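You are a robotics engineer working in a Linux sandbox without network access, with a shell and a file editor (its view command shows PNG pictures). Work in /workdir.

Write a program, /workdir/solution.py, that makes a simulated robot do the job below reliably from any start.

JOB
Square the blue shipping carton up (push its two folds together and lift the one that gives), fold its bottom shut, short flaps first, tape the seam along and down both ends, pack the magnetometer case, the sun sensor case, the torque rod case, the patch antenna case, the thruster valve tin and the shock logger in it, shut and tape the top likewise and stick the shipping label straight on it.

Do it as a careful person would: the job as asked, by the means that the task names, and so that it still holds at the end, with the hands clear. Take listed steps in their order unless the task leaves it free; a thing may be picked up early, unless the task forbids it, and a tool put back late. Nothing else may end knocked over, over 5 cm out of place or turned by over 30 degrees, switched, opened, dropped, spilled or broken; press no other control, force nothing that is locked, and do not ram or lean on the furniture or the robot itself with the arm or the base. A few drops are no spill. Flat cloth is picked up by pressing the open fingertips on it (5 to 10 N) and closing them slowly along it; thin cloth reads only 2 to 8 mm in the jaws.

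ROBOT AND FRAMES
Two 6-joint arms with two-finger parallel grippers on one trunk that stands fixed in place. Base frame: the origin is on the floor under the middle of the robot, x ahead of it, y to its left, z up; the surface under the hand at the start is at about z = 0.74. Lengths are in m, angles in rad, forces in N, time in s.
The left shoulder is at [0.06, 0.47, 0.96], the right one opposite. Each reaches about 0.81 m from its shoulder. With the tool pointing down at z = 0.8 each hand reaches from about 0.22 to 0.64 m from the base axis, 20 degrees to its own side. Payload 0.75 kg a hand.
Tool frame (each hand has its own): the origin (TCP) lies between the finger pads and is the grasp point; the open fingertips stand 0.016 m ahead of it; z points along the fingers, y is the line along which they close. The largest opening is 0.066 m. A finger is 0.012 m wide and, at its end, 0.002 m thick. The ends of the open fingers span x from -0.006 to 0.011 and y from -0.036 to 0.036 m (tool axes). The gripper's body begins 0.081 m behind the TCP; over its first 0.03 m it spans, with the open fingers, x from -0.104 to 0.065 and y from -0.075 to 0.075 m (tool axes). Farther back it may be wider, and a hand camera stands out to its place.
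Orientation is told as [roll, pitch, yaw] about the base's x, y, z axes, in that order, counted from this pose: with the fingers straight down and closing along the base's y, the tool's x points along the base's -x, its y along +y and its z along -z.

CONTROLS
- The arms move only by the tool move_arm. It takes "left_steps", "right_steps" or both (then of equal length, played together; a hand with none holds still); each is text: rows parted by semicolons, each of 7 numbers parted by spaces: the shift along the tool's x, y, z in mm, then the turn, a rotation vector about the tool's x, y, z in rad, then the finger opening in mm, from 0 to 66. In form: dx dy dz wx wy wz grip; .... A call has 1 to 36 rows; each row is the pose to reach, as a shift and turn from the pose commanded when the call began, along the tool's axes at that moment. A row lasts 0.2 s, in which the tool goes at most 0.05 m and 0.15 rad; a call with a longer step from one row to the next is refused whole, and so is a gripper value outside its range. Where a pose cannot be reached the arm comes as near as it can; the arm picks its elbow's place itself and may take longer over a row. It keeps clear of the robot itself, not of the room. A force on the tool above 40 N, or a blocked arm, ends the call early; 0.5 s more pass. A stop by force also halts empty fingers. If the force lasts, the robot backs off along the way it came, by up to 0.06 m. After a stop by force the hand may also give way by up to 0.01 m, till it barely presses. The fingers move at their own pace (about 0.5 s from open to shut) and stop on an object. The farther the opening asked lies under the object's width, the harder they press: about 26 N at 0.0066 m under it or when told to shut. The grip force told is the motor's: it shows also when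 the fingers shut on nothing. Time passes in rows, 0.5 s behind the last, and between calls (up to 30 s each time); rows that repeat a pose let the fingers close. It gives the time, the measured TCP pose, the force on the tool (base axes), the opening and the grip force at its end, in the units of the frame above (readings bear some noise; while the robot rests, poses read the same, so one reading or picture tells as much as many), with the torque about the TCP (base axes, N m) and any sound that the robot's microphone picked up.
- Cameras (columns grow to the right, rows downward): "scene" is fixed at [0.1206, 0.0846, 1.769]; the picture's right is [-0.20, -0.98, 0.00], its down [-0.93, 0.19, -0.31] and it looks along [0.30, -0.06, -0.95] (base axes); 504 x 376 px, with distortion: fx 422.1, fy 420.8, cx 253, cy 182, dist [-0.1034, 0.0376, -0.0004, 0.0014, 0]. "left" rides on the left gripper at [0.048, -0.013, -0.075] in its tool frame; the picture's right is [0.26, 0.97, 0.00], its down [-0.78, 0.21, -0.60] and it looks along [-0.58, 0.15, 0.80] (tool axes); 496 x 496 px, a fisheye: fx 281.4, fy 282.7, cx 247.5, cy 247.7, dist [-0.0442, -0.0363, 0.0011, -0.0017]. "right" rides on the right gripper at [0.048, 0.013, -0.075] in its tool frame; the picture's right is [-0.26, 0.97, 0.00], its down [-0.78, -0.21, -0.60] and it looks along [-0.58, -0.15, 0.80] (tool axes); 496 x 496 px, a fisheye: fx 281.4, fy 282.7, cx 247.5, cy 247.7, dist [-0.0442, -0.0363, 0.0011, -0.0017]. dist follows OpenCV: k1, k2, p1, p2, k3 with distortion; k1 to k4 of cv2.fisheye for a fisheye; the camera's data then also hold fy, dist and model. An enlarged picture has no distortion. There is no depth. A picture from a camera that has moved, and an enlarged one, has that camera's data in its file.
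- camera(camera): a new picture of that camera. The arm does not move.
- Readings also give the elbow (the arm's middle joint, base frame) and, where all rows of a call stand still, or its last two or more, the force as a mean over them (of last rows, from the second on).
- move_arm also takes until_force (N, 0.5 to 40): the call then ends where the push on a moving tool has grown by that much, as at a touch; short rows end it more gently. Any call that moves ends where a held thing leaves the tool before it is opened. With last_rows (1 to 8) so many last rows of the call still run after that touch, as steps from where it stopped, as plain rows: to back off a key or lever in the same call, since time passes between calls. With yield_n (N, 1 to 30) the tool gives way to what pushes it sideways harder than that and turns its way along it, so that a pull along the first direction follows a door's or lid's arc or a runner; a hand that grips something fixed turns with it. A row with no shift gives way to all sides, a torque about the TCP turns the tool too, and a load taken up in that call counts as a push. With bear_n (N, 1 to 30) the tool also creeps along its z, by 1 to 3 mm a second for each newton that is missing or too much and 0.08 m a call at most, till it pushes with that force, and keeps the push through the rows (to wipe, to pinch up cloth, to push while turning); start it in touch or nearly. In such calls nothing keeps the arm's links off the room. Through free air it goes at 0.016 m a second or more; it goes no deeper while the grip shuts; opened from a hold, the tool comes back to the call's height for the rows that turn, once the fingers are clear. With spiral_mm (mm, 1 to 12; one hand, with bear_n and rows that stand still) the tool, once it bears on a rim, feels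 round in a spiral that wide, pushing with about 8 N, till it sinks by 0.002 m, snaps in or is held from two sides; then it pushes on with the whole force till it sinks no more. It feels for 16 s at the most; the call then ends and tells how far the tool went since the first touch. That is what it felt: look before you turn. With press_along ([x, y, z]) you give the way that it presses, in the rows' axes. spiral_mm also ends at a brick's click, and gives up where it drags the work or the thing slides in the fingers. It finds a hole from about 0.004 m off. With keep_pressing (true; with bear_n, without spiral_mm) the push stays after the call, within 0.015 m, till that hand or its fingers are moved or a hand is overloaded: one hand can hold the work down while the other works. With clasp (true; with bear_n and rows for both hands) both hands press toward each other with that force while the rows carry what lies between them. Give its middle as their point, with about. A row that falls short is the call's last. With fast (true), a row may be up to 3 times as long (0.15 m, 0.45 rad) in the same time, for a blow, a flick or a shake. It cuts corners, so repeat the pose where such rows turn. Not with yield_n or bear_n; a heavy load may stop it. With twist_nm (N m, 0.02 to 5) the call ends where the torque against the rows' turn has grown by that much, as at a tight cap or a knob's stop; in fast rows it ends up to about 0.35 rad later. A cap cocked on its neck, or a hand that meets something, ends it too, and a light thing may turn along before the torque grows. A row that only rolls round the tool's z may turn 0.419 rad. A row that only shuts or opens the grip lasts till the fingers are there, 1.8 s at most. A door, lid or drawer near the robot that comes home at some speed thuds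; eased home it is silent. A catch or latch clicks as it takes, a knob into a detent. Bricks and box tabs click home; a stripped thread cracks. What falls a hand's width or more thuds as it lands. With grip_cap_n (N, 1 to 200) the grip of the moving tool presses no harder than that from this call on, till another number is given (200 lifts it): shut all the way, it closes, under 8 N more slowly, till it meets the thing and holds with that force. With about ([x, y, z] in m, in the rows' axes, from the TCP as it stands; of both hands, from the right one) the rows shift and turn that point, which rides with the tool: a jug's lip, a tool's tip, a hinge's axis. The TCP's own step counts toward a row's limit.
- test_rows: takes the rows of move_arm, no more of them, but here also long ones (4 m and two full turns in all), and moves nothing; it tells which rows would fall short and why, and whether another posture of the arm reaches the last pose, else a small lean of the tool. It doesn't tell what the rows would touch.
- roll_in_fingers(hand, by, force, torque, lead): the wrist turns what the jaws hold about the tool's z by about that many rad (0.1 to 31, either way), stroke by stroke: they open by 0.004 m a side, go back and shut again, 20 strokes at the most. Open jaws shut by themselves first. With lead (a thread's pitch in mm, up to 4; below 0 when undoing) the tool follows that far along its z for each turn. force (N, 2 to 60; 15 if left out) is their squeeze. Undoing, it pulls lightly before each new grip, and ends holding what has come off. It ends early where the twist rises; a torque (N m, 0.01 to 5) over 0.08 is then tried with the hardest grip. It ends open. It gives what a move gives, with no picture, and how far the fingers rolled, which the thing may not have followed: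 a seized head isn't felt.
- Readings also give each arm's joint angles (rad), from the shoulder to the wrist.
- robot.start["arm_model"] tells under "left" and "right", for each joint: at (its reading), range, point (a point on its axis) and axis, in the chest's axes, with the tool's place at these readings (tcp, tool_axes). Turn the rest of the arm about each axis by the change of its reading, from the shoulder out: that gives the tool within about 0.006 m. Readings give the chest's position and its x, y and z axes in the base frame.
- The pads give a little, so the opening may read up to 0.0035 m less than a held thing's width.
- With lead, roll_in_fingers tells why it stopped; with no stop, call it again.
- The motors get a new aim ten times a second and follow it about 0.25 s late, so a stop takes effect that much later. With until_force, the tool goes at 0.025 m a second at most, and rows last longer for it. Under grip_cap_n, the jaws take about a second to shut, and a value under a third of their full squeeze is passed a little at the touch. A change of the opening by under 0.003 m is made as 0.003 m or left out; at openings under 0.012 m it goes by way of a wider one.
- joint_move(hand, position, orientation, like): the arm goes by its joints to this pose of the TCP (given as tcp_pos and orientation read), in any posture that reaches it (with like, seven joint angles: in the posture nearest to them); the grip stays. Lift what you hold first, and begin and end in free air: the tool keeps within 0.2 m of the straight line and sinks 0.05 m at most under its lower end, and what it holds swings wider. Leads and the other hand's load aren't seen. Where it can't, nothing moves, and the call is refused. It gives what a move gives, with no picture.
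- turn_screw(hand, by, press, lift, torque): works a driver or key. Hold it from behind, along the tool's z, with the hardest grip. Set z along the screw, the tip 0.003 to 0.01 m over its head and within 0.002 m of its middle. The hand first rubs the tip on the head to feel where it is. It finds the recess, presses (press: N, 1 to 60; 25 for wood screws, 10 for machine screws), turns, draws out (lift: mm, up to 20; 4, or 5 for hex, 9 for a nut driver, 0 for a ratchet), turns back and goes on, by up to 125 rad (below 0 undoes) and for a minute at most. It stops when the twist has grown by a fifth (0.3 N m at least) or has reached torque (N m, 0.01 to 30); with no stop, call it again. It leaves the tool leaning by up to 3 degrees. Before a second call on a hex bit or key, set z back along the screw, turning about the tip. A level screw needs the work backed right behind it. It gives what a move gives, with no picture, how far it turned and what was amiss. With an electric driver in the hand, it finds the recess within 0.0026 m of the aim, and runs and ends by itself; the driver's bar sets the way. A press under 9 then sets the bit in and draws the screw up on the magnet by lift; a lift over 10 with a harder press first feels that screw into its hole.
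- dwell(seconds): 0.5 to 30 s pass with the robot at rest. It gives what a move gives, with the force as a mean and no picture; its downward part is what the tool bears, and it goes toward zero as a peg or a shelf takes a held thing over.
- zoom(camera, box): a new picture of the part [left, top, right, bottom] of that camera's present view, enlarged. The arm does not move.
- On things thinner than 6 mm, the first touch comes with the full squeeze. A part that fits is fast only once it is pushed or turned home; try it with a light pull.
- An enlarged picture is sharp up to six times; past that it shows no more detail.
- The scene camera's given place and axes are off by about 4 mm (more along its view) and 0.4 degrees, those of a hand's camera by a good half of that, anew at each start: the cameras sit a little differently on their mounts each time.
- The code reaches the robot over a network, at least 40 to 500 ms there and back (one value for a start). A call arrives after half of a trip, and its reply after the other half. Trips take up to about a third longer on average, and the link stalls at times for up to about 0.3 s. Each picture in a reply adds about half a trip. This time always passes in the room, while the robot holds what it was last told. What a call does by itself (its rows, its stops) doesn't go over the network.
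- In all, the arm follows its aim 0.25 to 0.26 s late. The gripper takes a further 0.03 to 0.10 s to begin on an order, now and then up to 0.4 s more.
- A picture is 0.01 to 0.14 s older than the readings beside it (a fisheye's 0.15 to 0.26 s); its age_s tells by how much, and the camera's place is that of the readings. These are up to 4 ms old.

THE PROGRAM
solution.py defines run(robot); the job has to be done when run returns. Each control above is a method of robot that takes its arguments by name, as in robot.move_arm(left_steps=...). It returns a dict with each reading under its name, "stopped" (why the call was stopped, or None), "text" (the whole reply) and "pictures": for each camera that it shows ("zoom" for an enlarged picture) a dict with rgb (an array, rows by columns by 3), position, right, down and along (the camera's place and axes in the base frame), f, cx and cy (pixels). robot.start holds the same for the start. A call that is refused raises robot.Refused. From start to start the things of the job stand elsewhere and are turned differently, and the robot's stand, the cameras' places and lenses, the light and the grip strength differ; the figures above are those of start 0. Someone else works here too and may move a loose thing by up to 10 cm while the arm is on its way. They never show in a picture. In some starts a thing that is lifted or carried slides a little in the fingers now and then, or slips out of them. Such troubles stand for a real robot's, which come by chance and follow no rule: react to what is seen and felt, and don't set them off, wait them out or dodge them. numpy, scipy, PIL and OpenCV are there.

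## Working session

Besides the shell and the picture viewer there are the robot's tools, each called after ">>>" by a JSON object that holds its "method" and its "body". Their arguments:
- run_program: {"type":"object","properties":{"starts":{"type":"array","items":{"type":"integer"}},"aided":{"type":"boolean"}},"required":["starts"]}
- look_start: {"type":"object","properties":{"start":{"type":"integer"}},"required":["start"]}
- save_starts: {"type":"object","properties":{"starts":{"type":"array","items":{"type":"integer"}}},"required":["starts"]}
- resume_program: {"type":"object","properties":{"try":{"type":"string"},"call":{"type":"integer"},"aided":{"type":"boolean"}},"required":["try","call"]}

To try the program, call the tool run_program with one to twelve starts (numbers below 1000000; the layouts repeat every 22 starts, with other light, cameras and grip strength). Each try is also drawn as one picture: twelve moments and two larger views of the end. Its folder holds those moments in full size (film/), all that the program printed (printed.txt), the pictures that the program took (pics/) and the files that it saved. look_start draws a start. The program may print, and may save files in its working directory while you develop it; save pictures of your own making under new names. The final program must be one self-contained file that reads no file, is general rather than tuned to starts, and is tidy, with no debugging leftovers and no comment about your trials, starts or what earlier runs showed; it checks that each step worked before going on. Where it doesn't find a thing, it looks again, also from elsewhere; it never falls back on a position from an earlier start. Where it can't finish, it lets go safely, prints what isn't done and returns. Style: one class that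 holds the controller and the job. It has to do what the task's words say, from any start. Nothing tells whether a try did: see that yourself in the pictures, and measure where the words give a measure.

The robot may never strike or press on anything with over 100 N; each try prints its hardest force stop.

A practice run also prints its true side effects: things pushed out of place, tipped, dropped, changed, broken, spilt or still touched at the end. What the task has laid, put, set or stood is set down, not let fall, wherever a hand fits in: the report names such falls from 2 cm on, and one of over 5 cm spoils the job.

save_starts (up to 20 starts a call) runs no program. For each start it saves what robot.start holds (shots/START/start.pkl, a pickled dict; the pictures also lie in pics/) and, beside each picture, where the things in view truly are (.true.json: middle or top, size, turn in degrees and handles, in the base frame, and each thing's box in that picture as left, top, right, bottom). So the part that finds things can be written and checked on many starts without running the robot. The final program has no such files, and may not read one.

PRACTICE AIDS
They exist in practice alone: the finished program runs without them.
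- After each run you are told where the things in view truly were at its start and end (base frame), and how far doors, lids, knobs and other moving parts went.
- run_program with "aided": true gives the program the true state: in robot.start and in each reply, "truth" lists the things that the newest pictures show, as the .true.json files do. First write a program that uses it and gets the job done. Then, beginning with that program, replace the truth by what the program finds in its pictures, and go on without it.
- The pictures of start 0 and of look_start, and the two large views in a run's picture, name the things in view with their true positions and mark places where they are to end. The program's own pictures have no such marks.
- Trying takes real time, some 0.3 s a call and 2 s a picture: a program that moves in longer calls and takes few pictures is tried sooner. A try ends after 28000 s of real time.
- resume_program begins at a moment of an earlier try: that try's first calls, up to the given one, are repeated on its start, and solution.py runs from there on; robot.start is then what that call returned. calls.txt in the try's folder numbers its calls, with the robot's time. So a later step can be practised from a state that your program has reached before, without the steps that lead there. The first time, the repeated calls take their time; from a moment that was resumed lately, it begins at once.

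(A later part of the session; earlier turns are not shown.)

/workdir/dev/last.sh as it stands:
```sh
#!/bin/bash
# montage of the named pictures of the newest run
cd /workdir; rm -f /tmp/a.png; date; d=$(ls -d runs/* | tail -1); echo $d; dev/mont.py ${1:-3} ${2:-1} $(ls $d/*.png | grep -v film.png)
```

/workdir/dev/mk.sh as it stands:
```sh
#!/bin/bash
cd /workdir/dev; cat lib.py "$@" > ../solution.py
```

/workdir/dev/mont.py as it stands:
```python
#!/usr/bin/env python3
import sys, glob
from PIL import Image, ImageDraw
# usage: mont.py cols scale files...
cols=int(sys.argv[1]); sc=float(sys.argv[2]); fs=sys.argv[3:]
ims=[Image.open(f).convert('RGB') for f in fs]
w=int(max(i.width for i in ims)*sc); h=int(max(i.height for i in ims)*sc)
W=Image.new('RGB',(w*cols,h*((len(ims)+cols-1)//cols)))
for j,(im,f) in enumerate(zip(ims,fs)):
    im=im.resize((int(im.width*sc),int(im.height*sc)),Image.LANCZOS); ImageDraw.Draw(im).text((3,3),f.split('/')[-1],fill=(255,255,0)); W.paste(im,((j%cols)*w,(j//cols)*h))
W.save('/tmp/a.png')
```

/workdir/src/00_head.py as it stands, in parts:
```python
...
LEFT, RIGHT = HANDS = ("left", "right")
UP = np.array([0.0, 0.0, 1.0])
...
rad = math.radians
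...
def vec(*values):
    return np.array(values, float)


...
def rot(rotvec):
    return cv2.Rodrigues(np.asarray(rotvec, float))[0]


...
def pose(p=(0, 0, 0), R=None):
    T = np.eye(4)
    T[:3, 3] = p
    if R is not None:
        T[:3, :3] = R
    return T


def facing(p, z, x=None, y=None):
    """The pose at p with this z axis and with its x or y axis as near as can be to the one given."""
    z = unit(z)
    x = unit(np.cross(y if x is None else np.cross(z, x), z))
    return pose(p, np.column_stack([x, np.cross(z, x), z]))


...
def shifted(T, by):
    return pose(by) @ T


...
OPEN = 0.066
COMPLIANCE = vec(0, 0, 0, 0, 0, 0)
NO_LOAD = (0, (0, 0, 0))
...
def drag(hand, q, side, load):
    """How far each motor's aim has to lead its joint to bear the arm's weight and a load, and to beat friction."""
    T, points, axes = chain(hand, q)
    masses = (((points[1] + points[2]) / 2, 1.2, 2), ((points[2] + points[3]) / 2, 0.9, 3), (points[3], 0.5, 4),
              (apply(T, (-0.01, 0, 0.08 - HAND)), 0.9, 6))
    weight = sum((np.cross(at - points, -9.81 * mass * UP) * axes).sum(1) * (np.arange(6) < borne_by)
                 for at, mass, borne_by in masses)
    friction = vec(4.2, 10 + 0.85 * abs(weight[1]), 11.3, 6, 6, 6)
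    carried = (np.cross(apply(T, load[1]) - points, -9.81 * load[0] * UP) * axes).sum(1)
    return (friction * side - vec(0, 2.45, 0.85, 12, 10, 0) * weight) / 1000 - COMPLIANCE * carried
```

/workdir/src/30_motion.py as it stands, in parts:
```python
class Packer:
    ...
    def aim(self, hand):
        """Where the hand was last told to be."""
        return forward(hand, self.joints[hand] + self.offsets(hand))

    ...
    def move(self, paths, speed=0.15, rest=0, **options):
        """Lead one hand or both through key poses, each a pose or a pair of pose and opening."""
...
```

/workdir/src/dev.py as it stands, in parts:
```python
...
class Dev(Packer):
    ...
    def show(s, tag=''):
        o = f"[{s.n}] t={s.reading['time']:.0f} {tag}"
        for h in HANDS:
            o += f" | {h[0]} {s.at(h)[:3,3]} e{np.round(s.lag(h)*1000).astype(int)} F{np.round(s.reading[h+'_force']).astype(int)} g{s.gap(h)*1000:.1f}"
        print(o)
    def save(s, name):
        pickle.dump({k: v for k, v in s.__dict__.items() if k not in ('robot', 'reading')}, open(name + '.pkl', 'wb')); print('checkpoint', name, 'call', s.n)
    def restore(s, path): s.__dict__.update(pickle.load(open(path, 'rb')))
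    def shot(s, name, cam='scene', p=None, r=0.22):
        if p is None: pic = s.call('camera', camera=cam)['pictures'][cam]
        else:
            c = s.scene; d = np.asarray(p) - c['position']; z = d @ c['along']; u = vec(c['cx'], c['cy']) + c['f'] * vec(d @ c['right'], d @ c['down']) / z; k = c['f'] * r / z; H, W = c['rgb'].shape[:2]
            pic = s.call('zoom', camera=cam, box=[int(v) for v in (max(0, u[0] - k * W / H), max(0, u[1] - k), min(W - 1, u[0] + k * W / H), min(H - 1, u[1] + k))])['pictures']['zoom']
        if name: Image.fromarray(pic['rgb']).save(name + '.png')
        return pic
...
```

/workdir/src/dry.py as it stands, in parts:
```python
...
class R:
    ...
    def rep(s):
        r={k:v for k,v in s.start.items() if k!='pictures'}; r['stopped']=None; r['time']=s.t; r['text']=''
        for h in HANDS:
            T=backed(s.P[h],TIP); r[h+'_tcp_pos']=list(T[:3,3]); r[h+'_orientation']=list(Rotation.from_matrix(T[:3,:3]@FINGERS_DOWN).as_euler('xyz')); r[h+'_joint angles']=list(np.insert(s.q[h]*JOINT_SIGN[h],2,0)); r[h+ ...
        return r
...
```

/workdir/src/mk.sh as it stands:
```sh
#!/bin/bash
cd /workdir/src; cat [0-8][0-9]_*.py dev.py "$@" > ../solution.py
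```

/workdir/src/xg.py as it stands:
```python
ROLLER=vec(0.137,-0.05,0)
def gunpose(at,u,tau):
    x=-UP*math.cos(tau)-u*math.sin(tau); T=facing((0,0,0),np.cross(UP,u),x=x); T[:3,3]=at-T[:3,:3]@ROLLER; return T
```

View /tmp/a.png

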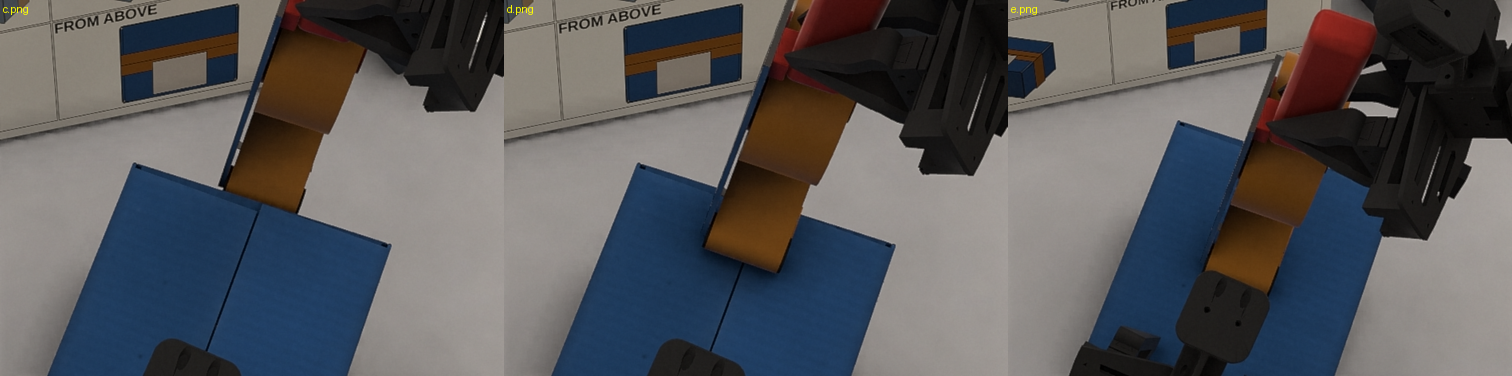

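```bash
cd /workdir/src; sed -i 's/COMPLIANCE = vec(0, 0, 0, 0, 0, 0)/COMPLIANCE = vec(0, 0.0049, 0.0105, 0, 0, 0)/; s/friction = vec(4.2, 10 + 0.85 \* abs(weight\[1\]), 11.3, 6, 6, 6)//' 00_head.py; python3 - <<'E'
s=open('/workdir/src/00_head.py').read()
s=s.replace("    \n    carried","    carried").replace("    return (friction * side","    friction = vec(4.2, 10 + 0.85 * abs(weight[1]) + 2.5 * abs(carried[1]), 11.3, 6, 6, 6)\n    return (friction * side")
open('/workdir/src/00_head.py','w').write(s)
E
sed -i 's/0.137/0.141/' xg.py; cat > x5.py <<'E'
def run(robot):
    s = Dev(robot); s.restore('/workdir/runs/040_start2/t1.pkl'); C, u = s.C, s.u; w = -np.cross(UP, u)
    W = lambda a, b, t=0: gunpose(C + u * a + UP * b, u, rad(t)) @ s.H
    s.move({LEFT: [shifted(s.aim(LEFT), UP * 0.04), (shifted(s.aim(LEFT), UP * 0.05 + w * 0.1), 0.04)]})
    L = facing(C + w * 0.062 + u * 0.0, -UP * math.cos(rad(40)) - w * math.sin(rad(40)) - u * 0.2, y=u); L = L if L[:3, 0] @ w < 0 else L @ pose(R=rot(UP * math.pi))
    s.move({LEFT: shifted(L, UP * 0.04 + w * 0.03)}); s.shot('l0', LEFT); s.move({LEFT: shifted(L, -UP * 0.014)}, speed=0.04); s.show()
    s.move({RIGHT: [W(0.05, 0.006, 22)]}, speed=0.04); s.rep('a', C, 0.18); s.shot('l1', LEFT)
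    s.move({RIGHT: [W(0.115, 0.006, 45), W(0.127, 0.004, 45), W(0.133, -0.003, 45), W(0.130, -0.015, 45), W(0.128, -0.05, 45)]}, speed=0.03); s.rep('b', C + u * 0.04, 0.2); s.save('t2')
    for t in (35, 25, 15):
        s.move({RIGHT: W(0.128 + (45 - t) * 0.0003, -0.05, t)}, speed=0.03); s.show(); print([l for l in s.reading['text'].split('\n') if 'sound' in l or 'heard' in l], s.reading.get('sound'))
    s.rep('c', C + u * 0.1, 0.14)
    s.move({RIGHT: W(0.19, -0.05, 15)}, speed=0.03); s.rep('d', C + u * 0.1, 0.16); print([k for k in s.reading], s.reading.get('sound'))
E
./mk.sh xg.py x5.py; ./dry.py 2 /workdir/runs/040_start2/t1.pkl | grep -v -e '^\[[12]' -e carton | cut -c1-200 | tail -5
```

```text
[] None
[] None
[] None
['stopped', 'text', 'time', 'left_tcp_pos', 'left_orientation', 'left_force', 'left_ft_torque', 'left_finger_gap', 'left_grip_force', 'left_joint angles', 'left_elbow', 'right_tcp_pos', 'right_orienta
dry ok 29.6
```

>>> {"method": "resume_program", "body": {"try": "040_start2", "call": 213, "aided": true}}

```text
start 2: the program ran to its end; ended at 386 s after 16 calls; force stops 0; side effects: ship carton back bottom is still touched; ship gun is still touched; picture: runs/041_start2/film.png
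truly, at the start (base frame, m): blue shipping carton middle [0.418, 0.073, 0.742], turned -103.0 degrees; magnetometer case middle [0.372, 0.307, 0.754], turned 64.0 degrees; blue shipping carton inside top [0.374, 0.083, 0.828], turned -103.0 degrees; sun sensor case middle [0.615, 0.26, 0.753], turned -177.0 degrees; torque rod case middle [0.668, 0.43, 0.754], turned -19.0 degrees; patch antenna case middle [0.534, 0.288, 0.751], turned 175.0 degrees; thruster valve tin middle [0.454, 0.323, 0.756], turned -95.0 degrees; shock logger middle [0.411, 0.509, 0.75], turned -163.0 degrees; shipping label middle [0.696, -0.345, 0.815], turned -66.0 degrees; blue shipping carton back bottom flap middle [0.288, -0.072, 0.752], turned to 0.0 degrees (shut 90.0, open 0.0); blue shipping carton back wall middle [0.38, -0.093, 0.752], turned to 178.0 degrees (shut 90.0, open 0.0); blue shipping carton front bottom flap middle [0.326, 0.094, 0.742], turned to 0.0 degrees (shut 90.0, open 0.0); blue shipping carton left bottom flap middle [0.338, 0.127, 0.749], turned to 0.0 degrees (shut 90.0, open 0.0); blue shipping carton back top flap middle [0.471, -0.114, 0.752], turned to 0.0 degrees (shut 90.0, open 0.0); blue shipping carton left wall middle [0.426, 0.107, 0.749], turned to 2.0 degrees (shut 90.0, open 0.0); blue shipping carton front top flap middle [0.509, 0.052, 0.742], turned to 0.0 degrees (shut 90.0, open 0.0)
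truly, at the end (base frame, m): blue shipping carton middle [0.333, -0.125, 0.876], turned -33.0 degrees; magnetometer case middle [0.372, 0.307, 0.754], turned 64.0 degrees; blue shipping carton inside top [0.381, -0.052, 0.92], turned -33.0 degrees; sun sensor case middle [0.615, 0.26, 0.753], turned -177.0 degrees; torque rod case middle [0.668, 0.43, 0.754], turned -19.0 degrees; patch antenna case middle [0.534, 0.288, 0.751], turned 175.0 degrees; thruster valve tin middle [0.454, 0.323, 0.756], turned -95.0 degrees; shock logger middle [0.411, 0.509, 0.75], turned -163.0 degrees; shipping label middle [0.696, -0.345, 0.815], turned -66.0 degrees; blue shipping carton back bottom flap middle [0.4, -0.012, 0.926], turned to 90.3 degrees (shut 90.0, open 0.0); blue shipping carton back wall middle [0.424, 0.024, 0.875], turned to 88.0 degrees (shut 90.0, open 0.0); red tape gun middle [0.236, 0.068, 1.027], turned -38.0 degrees; blue shipping carton left bottom flap middle [0.314, -0.006, 0.92], turned to 92.6 degrees (shut 90.0, open 0.0); blue shipping carton right bottom flap middle [0.443, -0.095, 0.921], turned to 91.3 degrees (shut 90.0, open 0.0); blue shipping carton front bottom flap middle [0.357, -0.089, 0.926], turned to 90.1 degrees (shut 90.0, open 0.0); blue shipping carton left wall middle [0.277, 0.017, 0.876], turned to 92.0 degrees (shut 90.0, open 0.0)
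truly, parts that move: blue shipping carton back bottom flap turns from 90 (shut) to 0 (open) degrees: 0 at the start, 0 to 90.3 on the way, 90.3 at the end; blue shipping carton back wall turns from 90 (shut) to 0 (open) degrees: 178 at the start, 87.9 to 178 on the way, 88 at the end; blue shipping carton front bottom flap turns from 90 (shut) to 0 (open) degrees: 0 at the start, 0 to 90.3 on the way, 90.1 at the end; blue shipping carton left bottom flap turns from 90 (shut) to 0 (open) degrees: 0 at the start, 0 to 92.7 on the way, 92.6 at the end; blue shipping carton back top flap turns from 90 (shut) to 0 (open) degrees: 0 at the start, 0 to 0 on the way, 0 at the end; blue shipping carton left wall turns from 90 (shut) to 0 (open) degrees: 2 at the start, 2 to 92.1 on the way, 92 at the end; blue shipping carton front top flap turns from 90 (shut) to 0 (open) degrees: 0 at the start, 0 to 0 on the way, 0 at the end; blue shipping carton right bottom flap turns from 90 (shut) to 0 (open) degrees: 91.3 at the start, 91.3 to 91.3 on the way, 91.3 at the end
[217] t=363  | l [0.423 0.01  0.933] e[ 0 -3 19] F[ 2  3 18] g40.4 | r [ 0.432 -0.045  1.132] e[-1 -2 12] F[ 3  2 -2] g21.7
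[218] t=367  | l [0.423 0.009 0.933] e[-1 -3 19] F[ 2  3 18] g40.1 | r [0.322 0.032 1.13 ] e[0 1 8] F[-2 -6 -4] g21.7
a carton ([0.333, -0.125, 0.876], -33.0, 90) lw=92 rw=92 bw=88 ltf=-0 rbf=91 lbf=93 bbf=90 btf=0 rtf=0 fbf=90 ftf=1 gun ([0.339, 0.0, 1.09], -34.0, 89)
[222] t=377  | l [0.423 0.009 0.933] e[-1 -3 19] F[ 0  3 16] g40.0 | r [0.197 0.115 1.032] e[-2  1 -2] F[-1  2 -2] g21.7
b carton ([0.333, -0.125, 0.876], -33.0, 90) lw=92 rw=92 bw=88 ltf=-0 rbf=91 lbf=93 bbf=90 btf=0 rtf=0 fbf=90 ftf=1 gun ([0.223, 0.074, 1.006], -35.0, 89)
checkpoint t2 call 223
[224] t=379  | l [0.423 0.009 0.933] e[-1 -3 19] F[ 0  4 17] g40.0 | r [0.218 0.101 1.05 ] e[-2  1 -1] F[-1  9 -3] g21.7
[] None
[225] t=381  | l [0.423 0.009 0.933] e[-1 -3 19] F[ 0  4 17] g39.9 | r [0.238 0.086 1.066] e[-6  2  2] F[-2 10 -2] g21.7
[] None
[226] t=383  | l [0.423 0.009 0.933] e[-1 -3 19] F[ 1  4 17] g39.9 | r [0.261 0.071 1.078] e[-8  4  7] F[-2  9  0] g21.7
[] None
[226] t=383  | l [0.423 0.009 0.933] e[-1 -3 19] F[ 1  4 17] g39.9 | r [0.261 0.071 1.078] e[-8  4  7] F[-2  9  0] g21.7
c carton ([0.333, -0.125, 0.876], -33.0, 90) lw=92 rw=92 bw=88 ltf=-0 rbf=91 lbf=93 bbf=90 btf=0 rtf=0 fbf=90 ftf=1 gun ([0.273, 0.042, 1.032], -35.0, 90)
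[228] t=385  | l [0.423 0.009 0.933] e[-1 -3 19] F[ 0  4 17] g40.0 | r [0.225 0.099 1.072] e[0 2 2] F[ 0 -8 -6] g21.7
d carton ([0.333, -0.125, 0.876], -33.0, 90) lw=92 rw=92 bw=88 ltf=-0 rbf=91 lbf=93 bbf=90 btf=0 rtf=0 fbf=90 ftf=1 gun ([0.236, 0.068, 1.027], -38.0, 89)
['stopped', 'text', 'time', 'left_tcp_pos', 'left_orientation', 'left_force', 'left_ft_torque', 'left_finger_gap', 'left_grip_force', 'left_joint angles', 'left_elbow', 'right_tcp_pos', 'right_orientation', 'right_force', 'right_ft_torque', 'right_finger_gap', 'right_grip_force', 'right_joint angles', 'right_elbow', "right joints allow a turn about the tool's z of", 'chest position', 'chest axes', 'truth', 'pictures'] None
```

```bash
cd /workdir; dev/last.sh 3 1
```

```text
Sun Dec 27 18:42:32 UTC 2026
runs/041_start2
```

View /tmp/a.png

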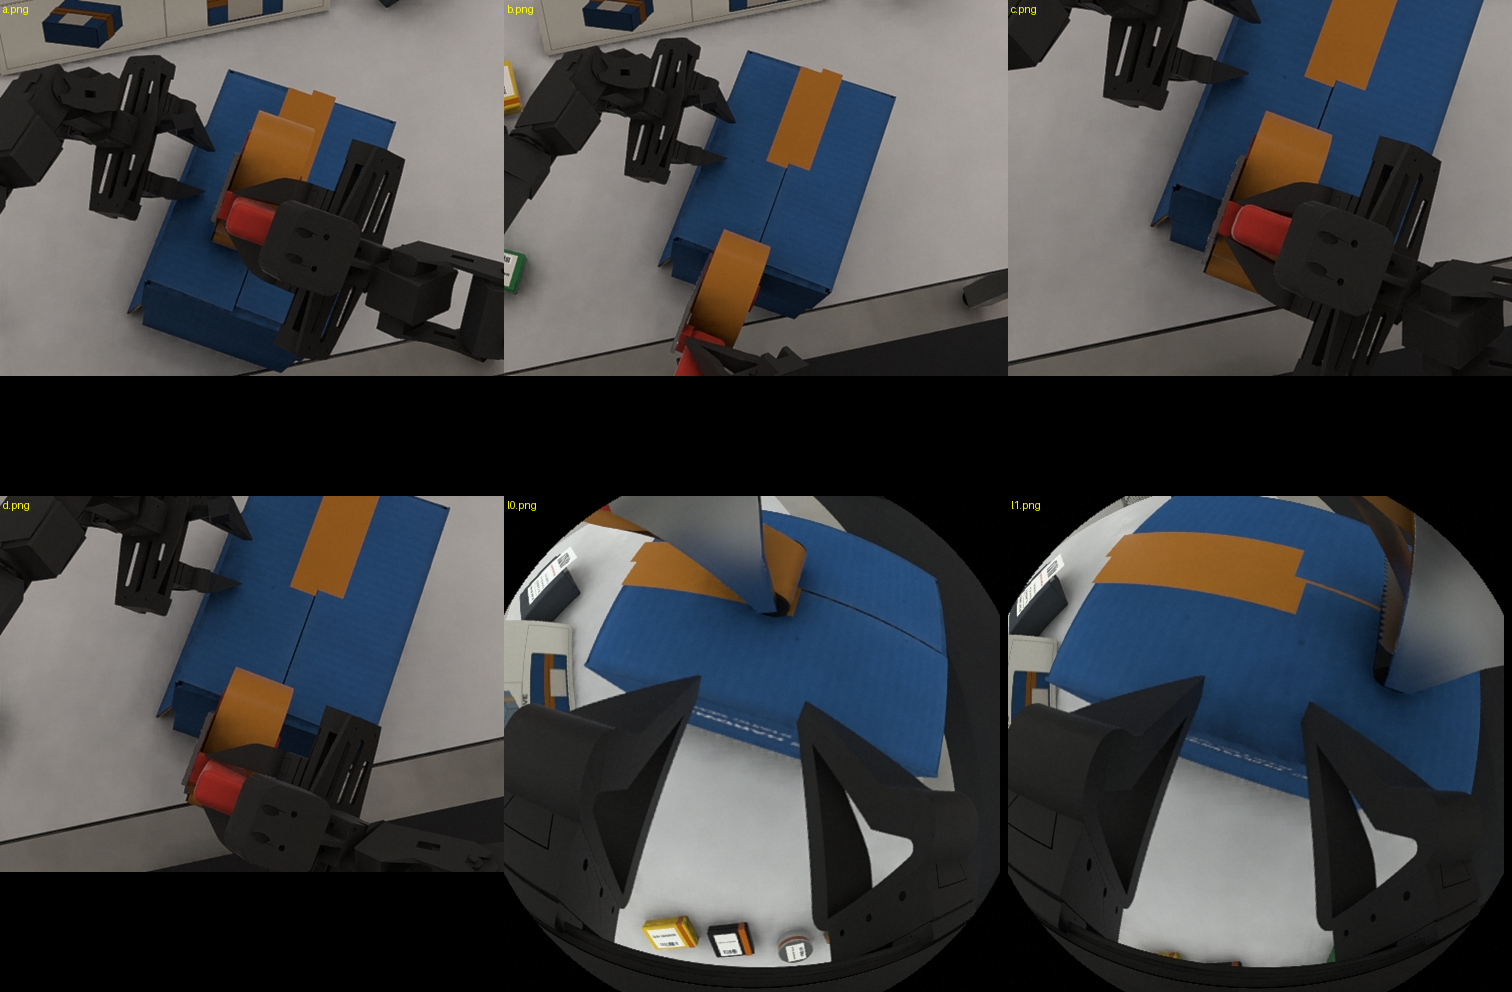

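```bash
cd /workdir/src; cat > x5.py <<'E'
def run(robot):
    s = Dev(robot); s.restore('/workdir/runs/040_start2/t1.pkl'); C, u = s.C, s.u; w = -np.cross(UP, u)
    W = lambda a, b, t=0: gunpose(C + u * a + UP * b - w * 0.002, u, rad(t)) @ s.H
    s.move({LEFT: [shifted(s.aim(LEFT), UP * 0.04), (shifted(s.aim(LEFT), UP * 0.05 + w * 0.1), 0.04)]})
    L = facing(C + w * 0.062 + u * 0.0, -UP * math.cos(rad(40)) - w * math.sin(rad(40)) - u * 0.1, y=u); L = L if L[:3, 0] @ w < 0 else L @ pose(R=rot(UP * math.pi))
    s.move({LEFT: shifted(L, UP * 0.04)}); s.move({LEFT: shifted(L, -UP * 0.010)}, speed=0.04); s.show()
    s.move({RIGHT: [W(0.05, 0.006, 22)]}, speed=0.04); s.rep('a', C, 0.18); s.shot('l1', LEFT)
    s.move({RIGHT: [W(0.115, 0.006, 45), W(0.127, 0.004, 45), W(0.133, -0.003, 45), W(0.128, -0.015, 45), W(0.126, -0.05, 45)]}, speed=0.03); s.rep('b', C + u * 0.04, 0.2); s.save('t2')
    for t in (35, 25):
        s.move({RIGHT: W(0.126 + (45 - t) * 0.0003, -0.05, t)}, speed=0.03); s.show()
    s.move({RIGHT: W(0.16, -0.05, 25)}, speed=0.03); s.show(); s.move({RIGHT: W(0.19, -0.05, 45)}, speed=0.03); s.rep('d', C + u * 0.12, 0.14); s.shot('l2', LEFT); s.save('t3')
E
./mk.sh xg.py x5.py; ./dry.py 2 /workdir/runs/040_start2/t1.pkl | tail -1
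```

```text
dry ok 30.6
```

>>> {"method": "resume_program", "body": {"try": "040_start2", "call": 213, "aided": true}}

```text
start 2: the program ran to its end; ended at 386 s after 15 calls; force stops 0; side effects: ship carton back bottom is still touched; ship gun is still touched; picture: runs/042_start2/film.png
truly, at the start (base frame, m): blue shipping carton middle [0.418, 0.073, 0.742], turned -103.0 degrees; magnetometer case middle [0.372, 0.307, 0.754], turned 64.0 degrees; blue shipping carton inside top [0.374, 0.083, 0.828], turned -103.0 degrees; sun sensor case middle [0.615, 0.26, 0.753], turned -177.0 degrees; torque rod case middle [0.668, 0.43, 0.754], turned -19.0 degrees; patch antenna case middle [0.534, 0.288, 0.751], turned 175.0 degrees; thruster valve tin middle [0.454, 0.323, 0.756], turned -95.0 degrees; shock logger middle [0.411, 0.509, 0.75], turned -163.0 degrees; shipping label middle [0.696, -0.345, 0.815], turned -66.0 degrees; blue shipping carton back bottom flap middle [0.288, -0.072, 0.752], turned to 0.0 degrees (shut 90.0, open 0.0); blue shipping carton back wall middle [0.38, -0.093, 0.752], turned to 178.0 degrees (shut 90.0, open 0.0); blue shipping carton front bottom flap middle [0.326, 0.094, 0.742], turned to 0.0 degrees (shut 90.0, open 0.0); blue shipping carton left bottom flap middle [0.338, 0.127, 0.749], turned to 0.0 degrees (shut 90.0, open 0.0); blue shipping carton back top flap middle [0.471, -0.114, 0.752], turned to 0.0 degrees (shut 90.0, open 0.0); blue shipping carton left wall middle [0.426, 0.107, 0.749], turned to 2.0 degrees (shut 90.0, open 0.0); blue shipping carton front top flap middle [0.509, 0.052, 0.742], turned to 0.0 degrees (shut 90.0, open 0.0)
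truly, at the end (base frame, m): blue shipping carton middle [0.338, -0.115, 0.876], turned -34.0 degrees; magnetometer case middle [0.372, 0.307, 0.754], turned 64.0 degrees; blue shipping carton inside top [0.386, -0.043, 0.921], turned -34.0 degrees; sun sensor case middle [0.615, 0.26, 0.753], turned -177.0 degrees; torque rod case middle [0.668, 0.43, 0.754], turned -19.0 degrees; patch antenna case middle [0.534, 0.288, 0.751], turned 175.0 degrees; thruster valve tin middle [0.454, 0.323, 0.756], turned -95.0 degrees; shock logger middle [0.411, 0.509, 0.75], turned -163.0 degrees; shipping label middle [0.696, -0.345, 0.815], turned -66.0 degrees; blue shipping carton back bottom flap middle [0.405, -0.003, 0.927], turned to 90.3 degrees (shut 90.0, open 0.0); blue shipping carton back wall middle [0.429, 0.033, 0.876], turned to 87.9 degrees (shut 90.0, open 0.0); red tape gun middle [0.17, 0.106, 1.007], turned -35.0 degrees; blue shipping carton left bottom flap middle [0.319, 0.004, 0.921], turned to 92.6 degrees (shut 90.0, open 0.0); blue shipping carton right bottom flap middle [0.448, -0.086, 0.922], turned to 91.3 degrees (shut 90.0, open 0.0); blue shipping carton front bottom flap middle [0.362, -0.079, 0.927], turned to 90.1 degrees (shut 90.0, open 0.0); blue shipping carton left wall middle [0.282, 0.026, 0.876], turned to 92.1 degrees (shut 90.0, open 0.0)
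truly, parts that move: blue shipping carton back bottom flap turns from 90 (shut) to 0 (open) degrees: 0 at the start, 0 to 90.3 on the way, 90.3 at the end; blue shipping carton back wall turns from 90 (shut) to 0 (open) degrees: 178 at the start, 87.9 to 178 on the way, 87.9 at the end; blue shipping carton front bottom flap turns from 90 (shut) to 0 (open) degrees: 0 at the start, 0 to 90.3 on the way, 90.1 at the end; blue shipping carton left bottom flap turns from 90 (shut) to 0 (open) degrees: 0 at the start, 0 to 92.7 on the way, 92.6 at the end; blue shipping carton back top flap turns from 90 (shut) to 0 (open) degrees: 0 at the start, 0 to 0 on the way, 0 at the end; blue shipping carton left wall turns from 90 (shut) to 0 (open) degrees: 2 at the start, 2 to 92.1 on the way, 92.1 at the end; blue shipping carton front top flap turns from 90 (shut) to 0 (open) degrees: 0 at the start, 0 to 0 on the way, 0 at the end; blue shipping carton right bottom flap turns from 90 (shut) to 0 (open) degrees: 91.3 at the start, 91.3 to 91.3 on the way, 91.3 at the end
[216] t=362  | l [0.424 0.011 0.933] e[ 0 -2 14] F[ 1  1 17] g40.7 | r [ 0.432 -0.045  1.133] e[-1 -2 12] F[3 2 0] g21.7
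[217] t=366  | l [0.423 0.011 0.933] e[ 0 -2 14] F[ 1  1 16] g40.5 | r [0.321 0.031 1.131] e[0 1 8] F[-1 -6 -3] g21.7
a carton ([0.338, -0.115, 0.876], -34.0, 90) lw=92 rw=92 bw=88 ltf=-0 rbf=91 lbf=93 bbf=90 btf=0 rtf=0 fbf=90 ftf=1 gun ([0.338, -0.001, 1.09], -35.0, 89)
[221] t=376  | l [0.423 0.011 0.933] e[ 0 -2 14] F[ 0  2 14] g40.3 | r [0.197 0.112 1.032] e[-3  1 -2] F[-2  2 -2] g21.7
b carton ([0.338, -0.115, 0.876], -34.0, 90) lw=92 rw=92 bw=88 ltf=-0 rbf=91 lbf=93 bbf=90 btf=0 rtf=0 fbf=90 ftf=1 gun ([0.222, 0.071, 1.006], -35.0, 89)
checkpoint t2 call 222
[223] t=378  | l [0.423 0.01  0.933] e[ 0 -2 14] F[-1  2 14] g40.3 | r [0.217 0.099 1.051] e[-4  2  0] F[-2 10 -2] g21.7
[224] t=380  | l [0.423 0.01  0.933] e[ 0 -2 14] F[-5  4 11] g40.1 | r [0.237 0.084 1.068] e[-7  2  4] F[-2  9 -1] g21.7
[225] t=382  | l [0.424 0.01  0.933] e[ 0 -2 14] F[-4  4 11] g40.1 | r [0.221 0.099 1.065] e[0 2 1] F[ 0 -8 -6] g21.7
[226] t=386  | l [0.424 0.01  0.933] e[ 0 -2 14] F[-3  3 11] g40.1 | r [0.145 0.147 1.033] e[-2  0  0] F[  2 -10  -6] g21.7
d carton ([0.338, -0.115, 0.876], -34.0, 90) lw=92 rw=92 bw=88 ltf=-0 rbf=91 lbf=93 bbf=90 btf=0 rtf=0 fbf=90 ftf=1 gun ([0.17, 0.106, 1.007], -35.0, 89)
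checkpoint t3 call 228
```

```bash
cd /workdir; dev/last.sh 3 1
```

```text
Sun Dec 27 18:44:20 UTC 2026
runs/042_start2
```

View /tmp/a.png

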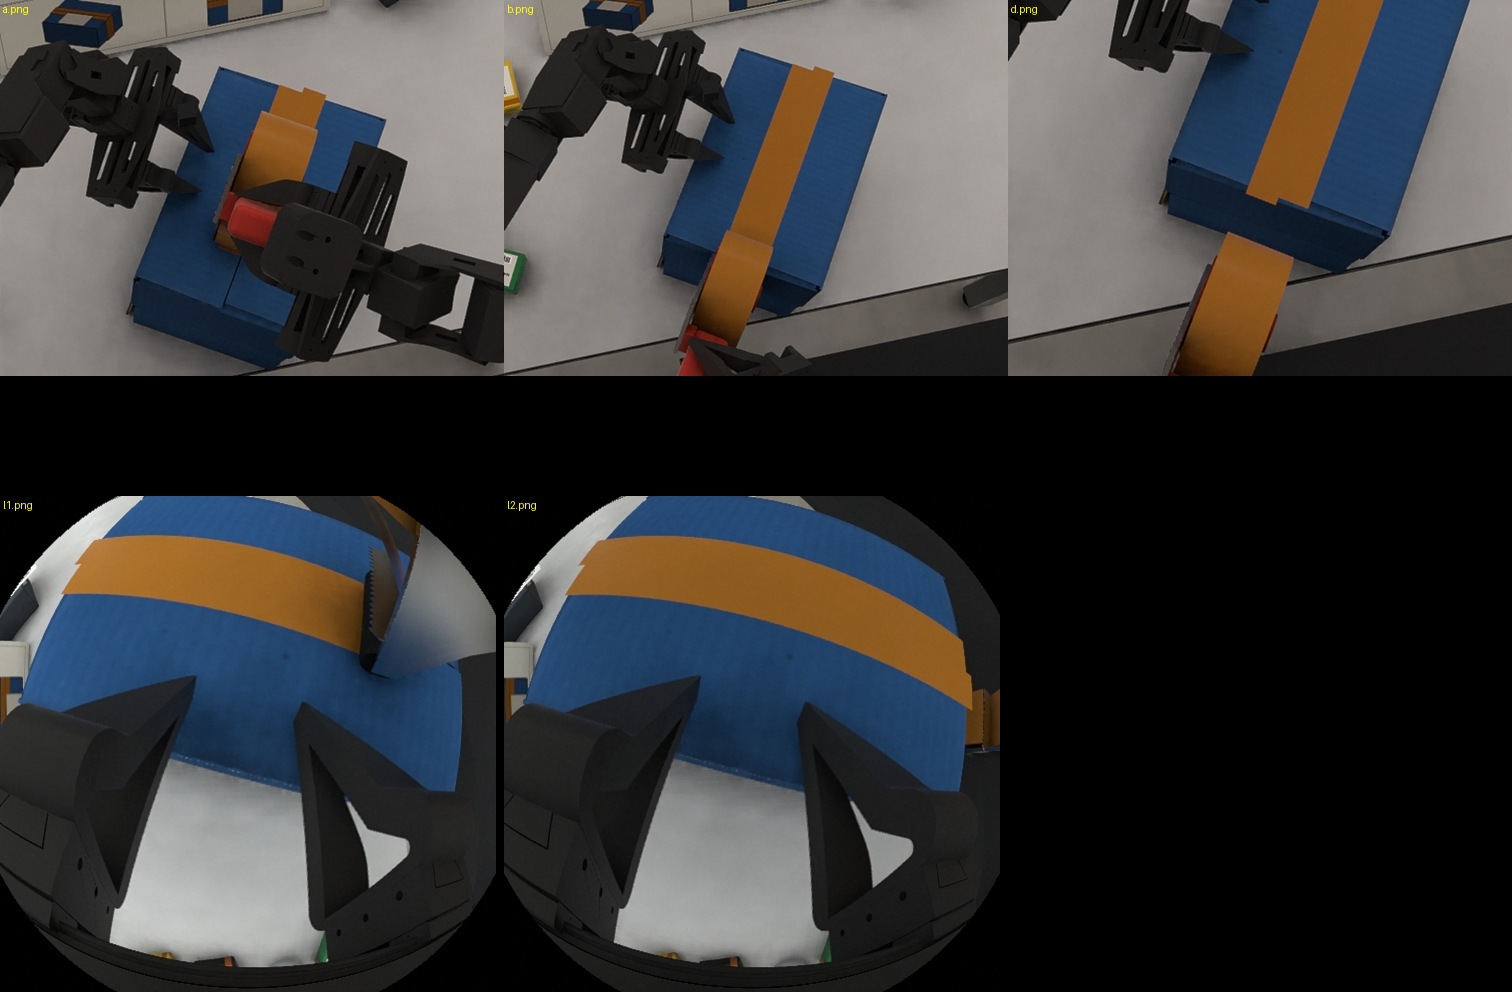

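```bash
cd /workdir; ls; ls src dev runs | head -150; wc -l src/*.py
```

```text
dev
pics
runs
shots
solution.py
src
start0
dev:
cal1.py
cal2.py
cal3.py
cal4.py
cal5.py
cal6.py
dry.py
e1.py
e10.py
e11.py
e12.py
e13.py
e2.py
e3.py
e4.py
e5.py
e6.py
e7.py
e8.py
e9.py
fit1.py
flaps.py
last.sh
lib.py
mk.sh
mont.py
vis.py

runs:
002_start7
003_start7
004_start7
005_start0
006_start0
007_start0
008_start0
009_start0
010_start2
011_start2
012_start2
013_start2
014_start2
015_start2
016_start2
017_start2
018_start2
019_start2
020_start2
021_start2
022_start2
023_start2
024_start2
025_start2
026_start2
027_start2
028_start2
029_start2
030_start2
031_start2
032_start2
033_start2
034_start2
035_start2
036_start2
036_start5
036_start9
037_start2
038_start2
039_start2
040_start2
041_start2
042_start2

src:
00_head.py
10_cam.py
30_motion.py
dev.py
dry.py
mk.sh
x1.py
x2.py
x3.py
x4.py
x5.py
xg.py
  166 src/00_head.py
    7 src/10_cam.py
  118 src/30_motion.py
   32 src/dev.py
   36 src/dry.py
   21 src/x1.py
   14 src/x2.py
   13 src/x3.py
   13 src/x4.py
   11 src/x5.py
    3 src/xg.py
  434 total
```

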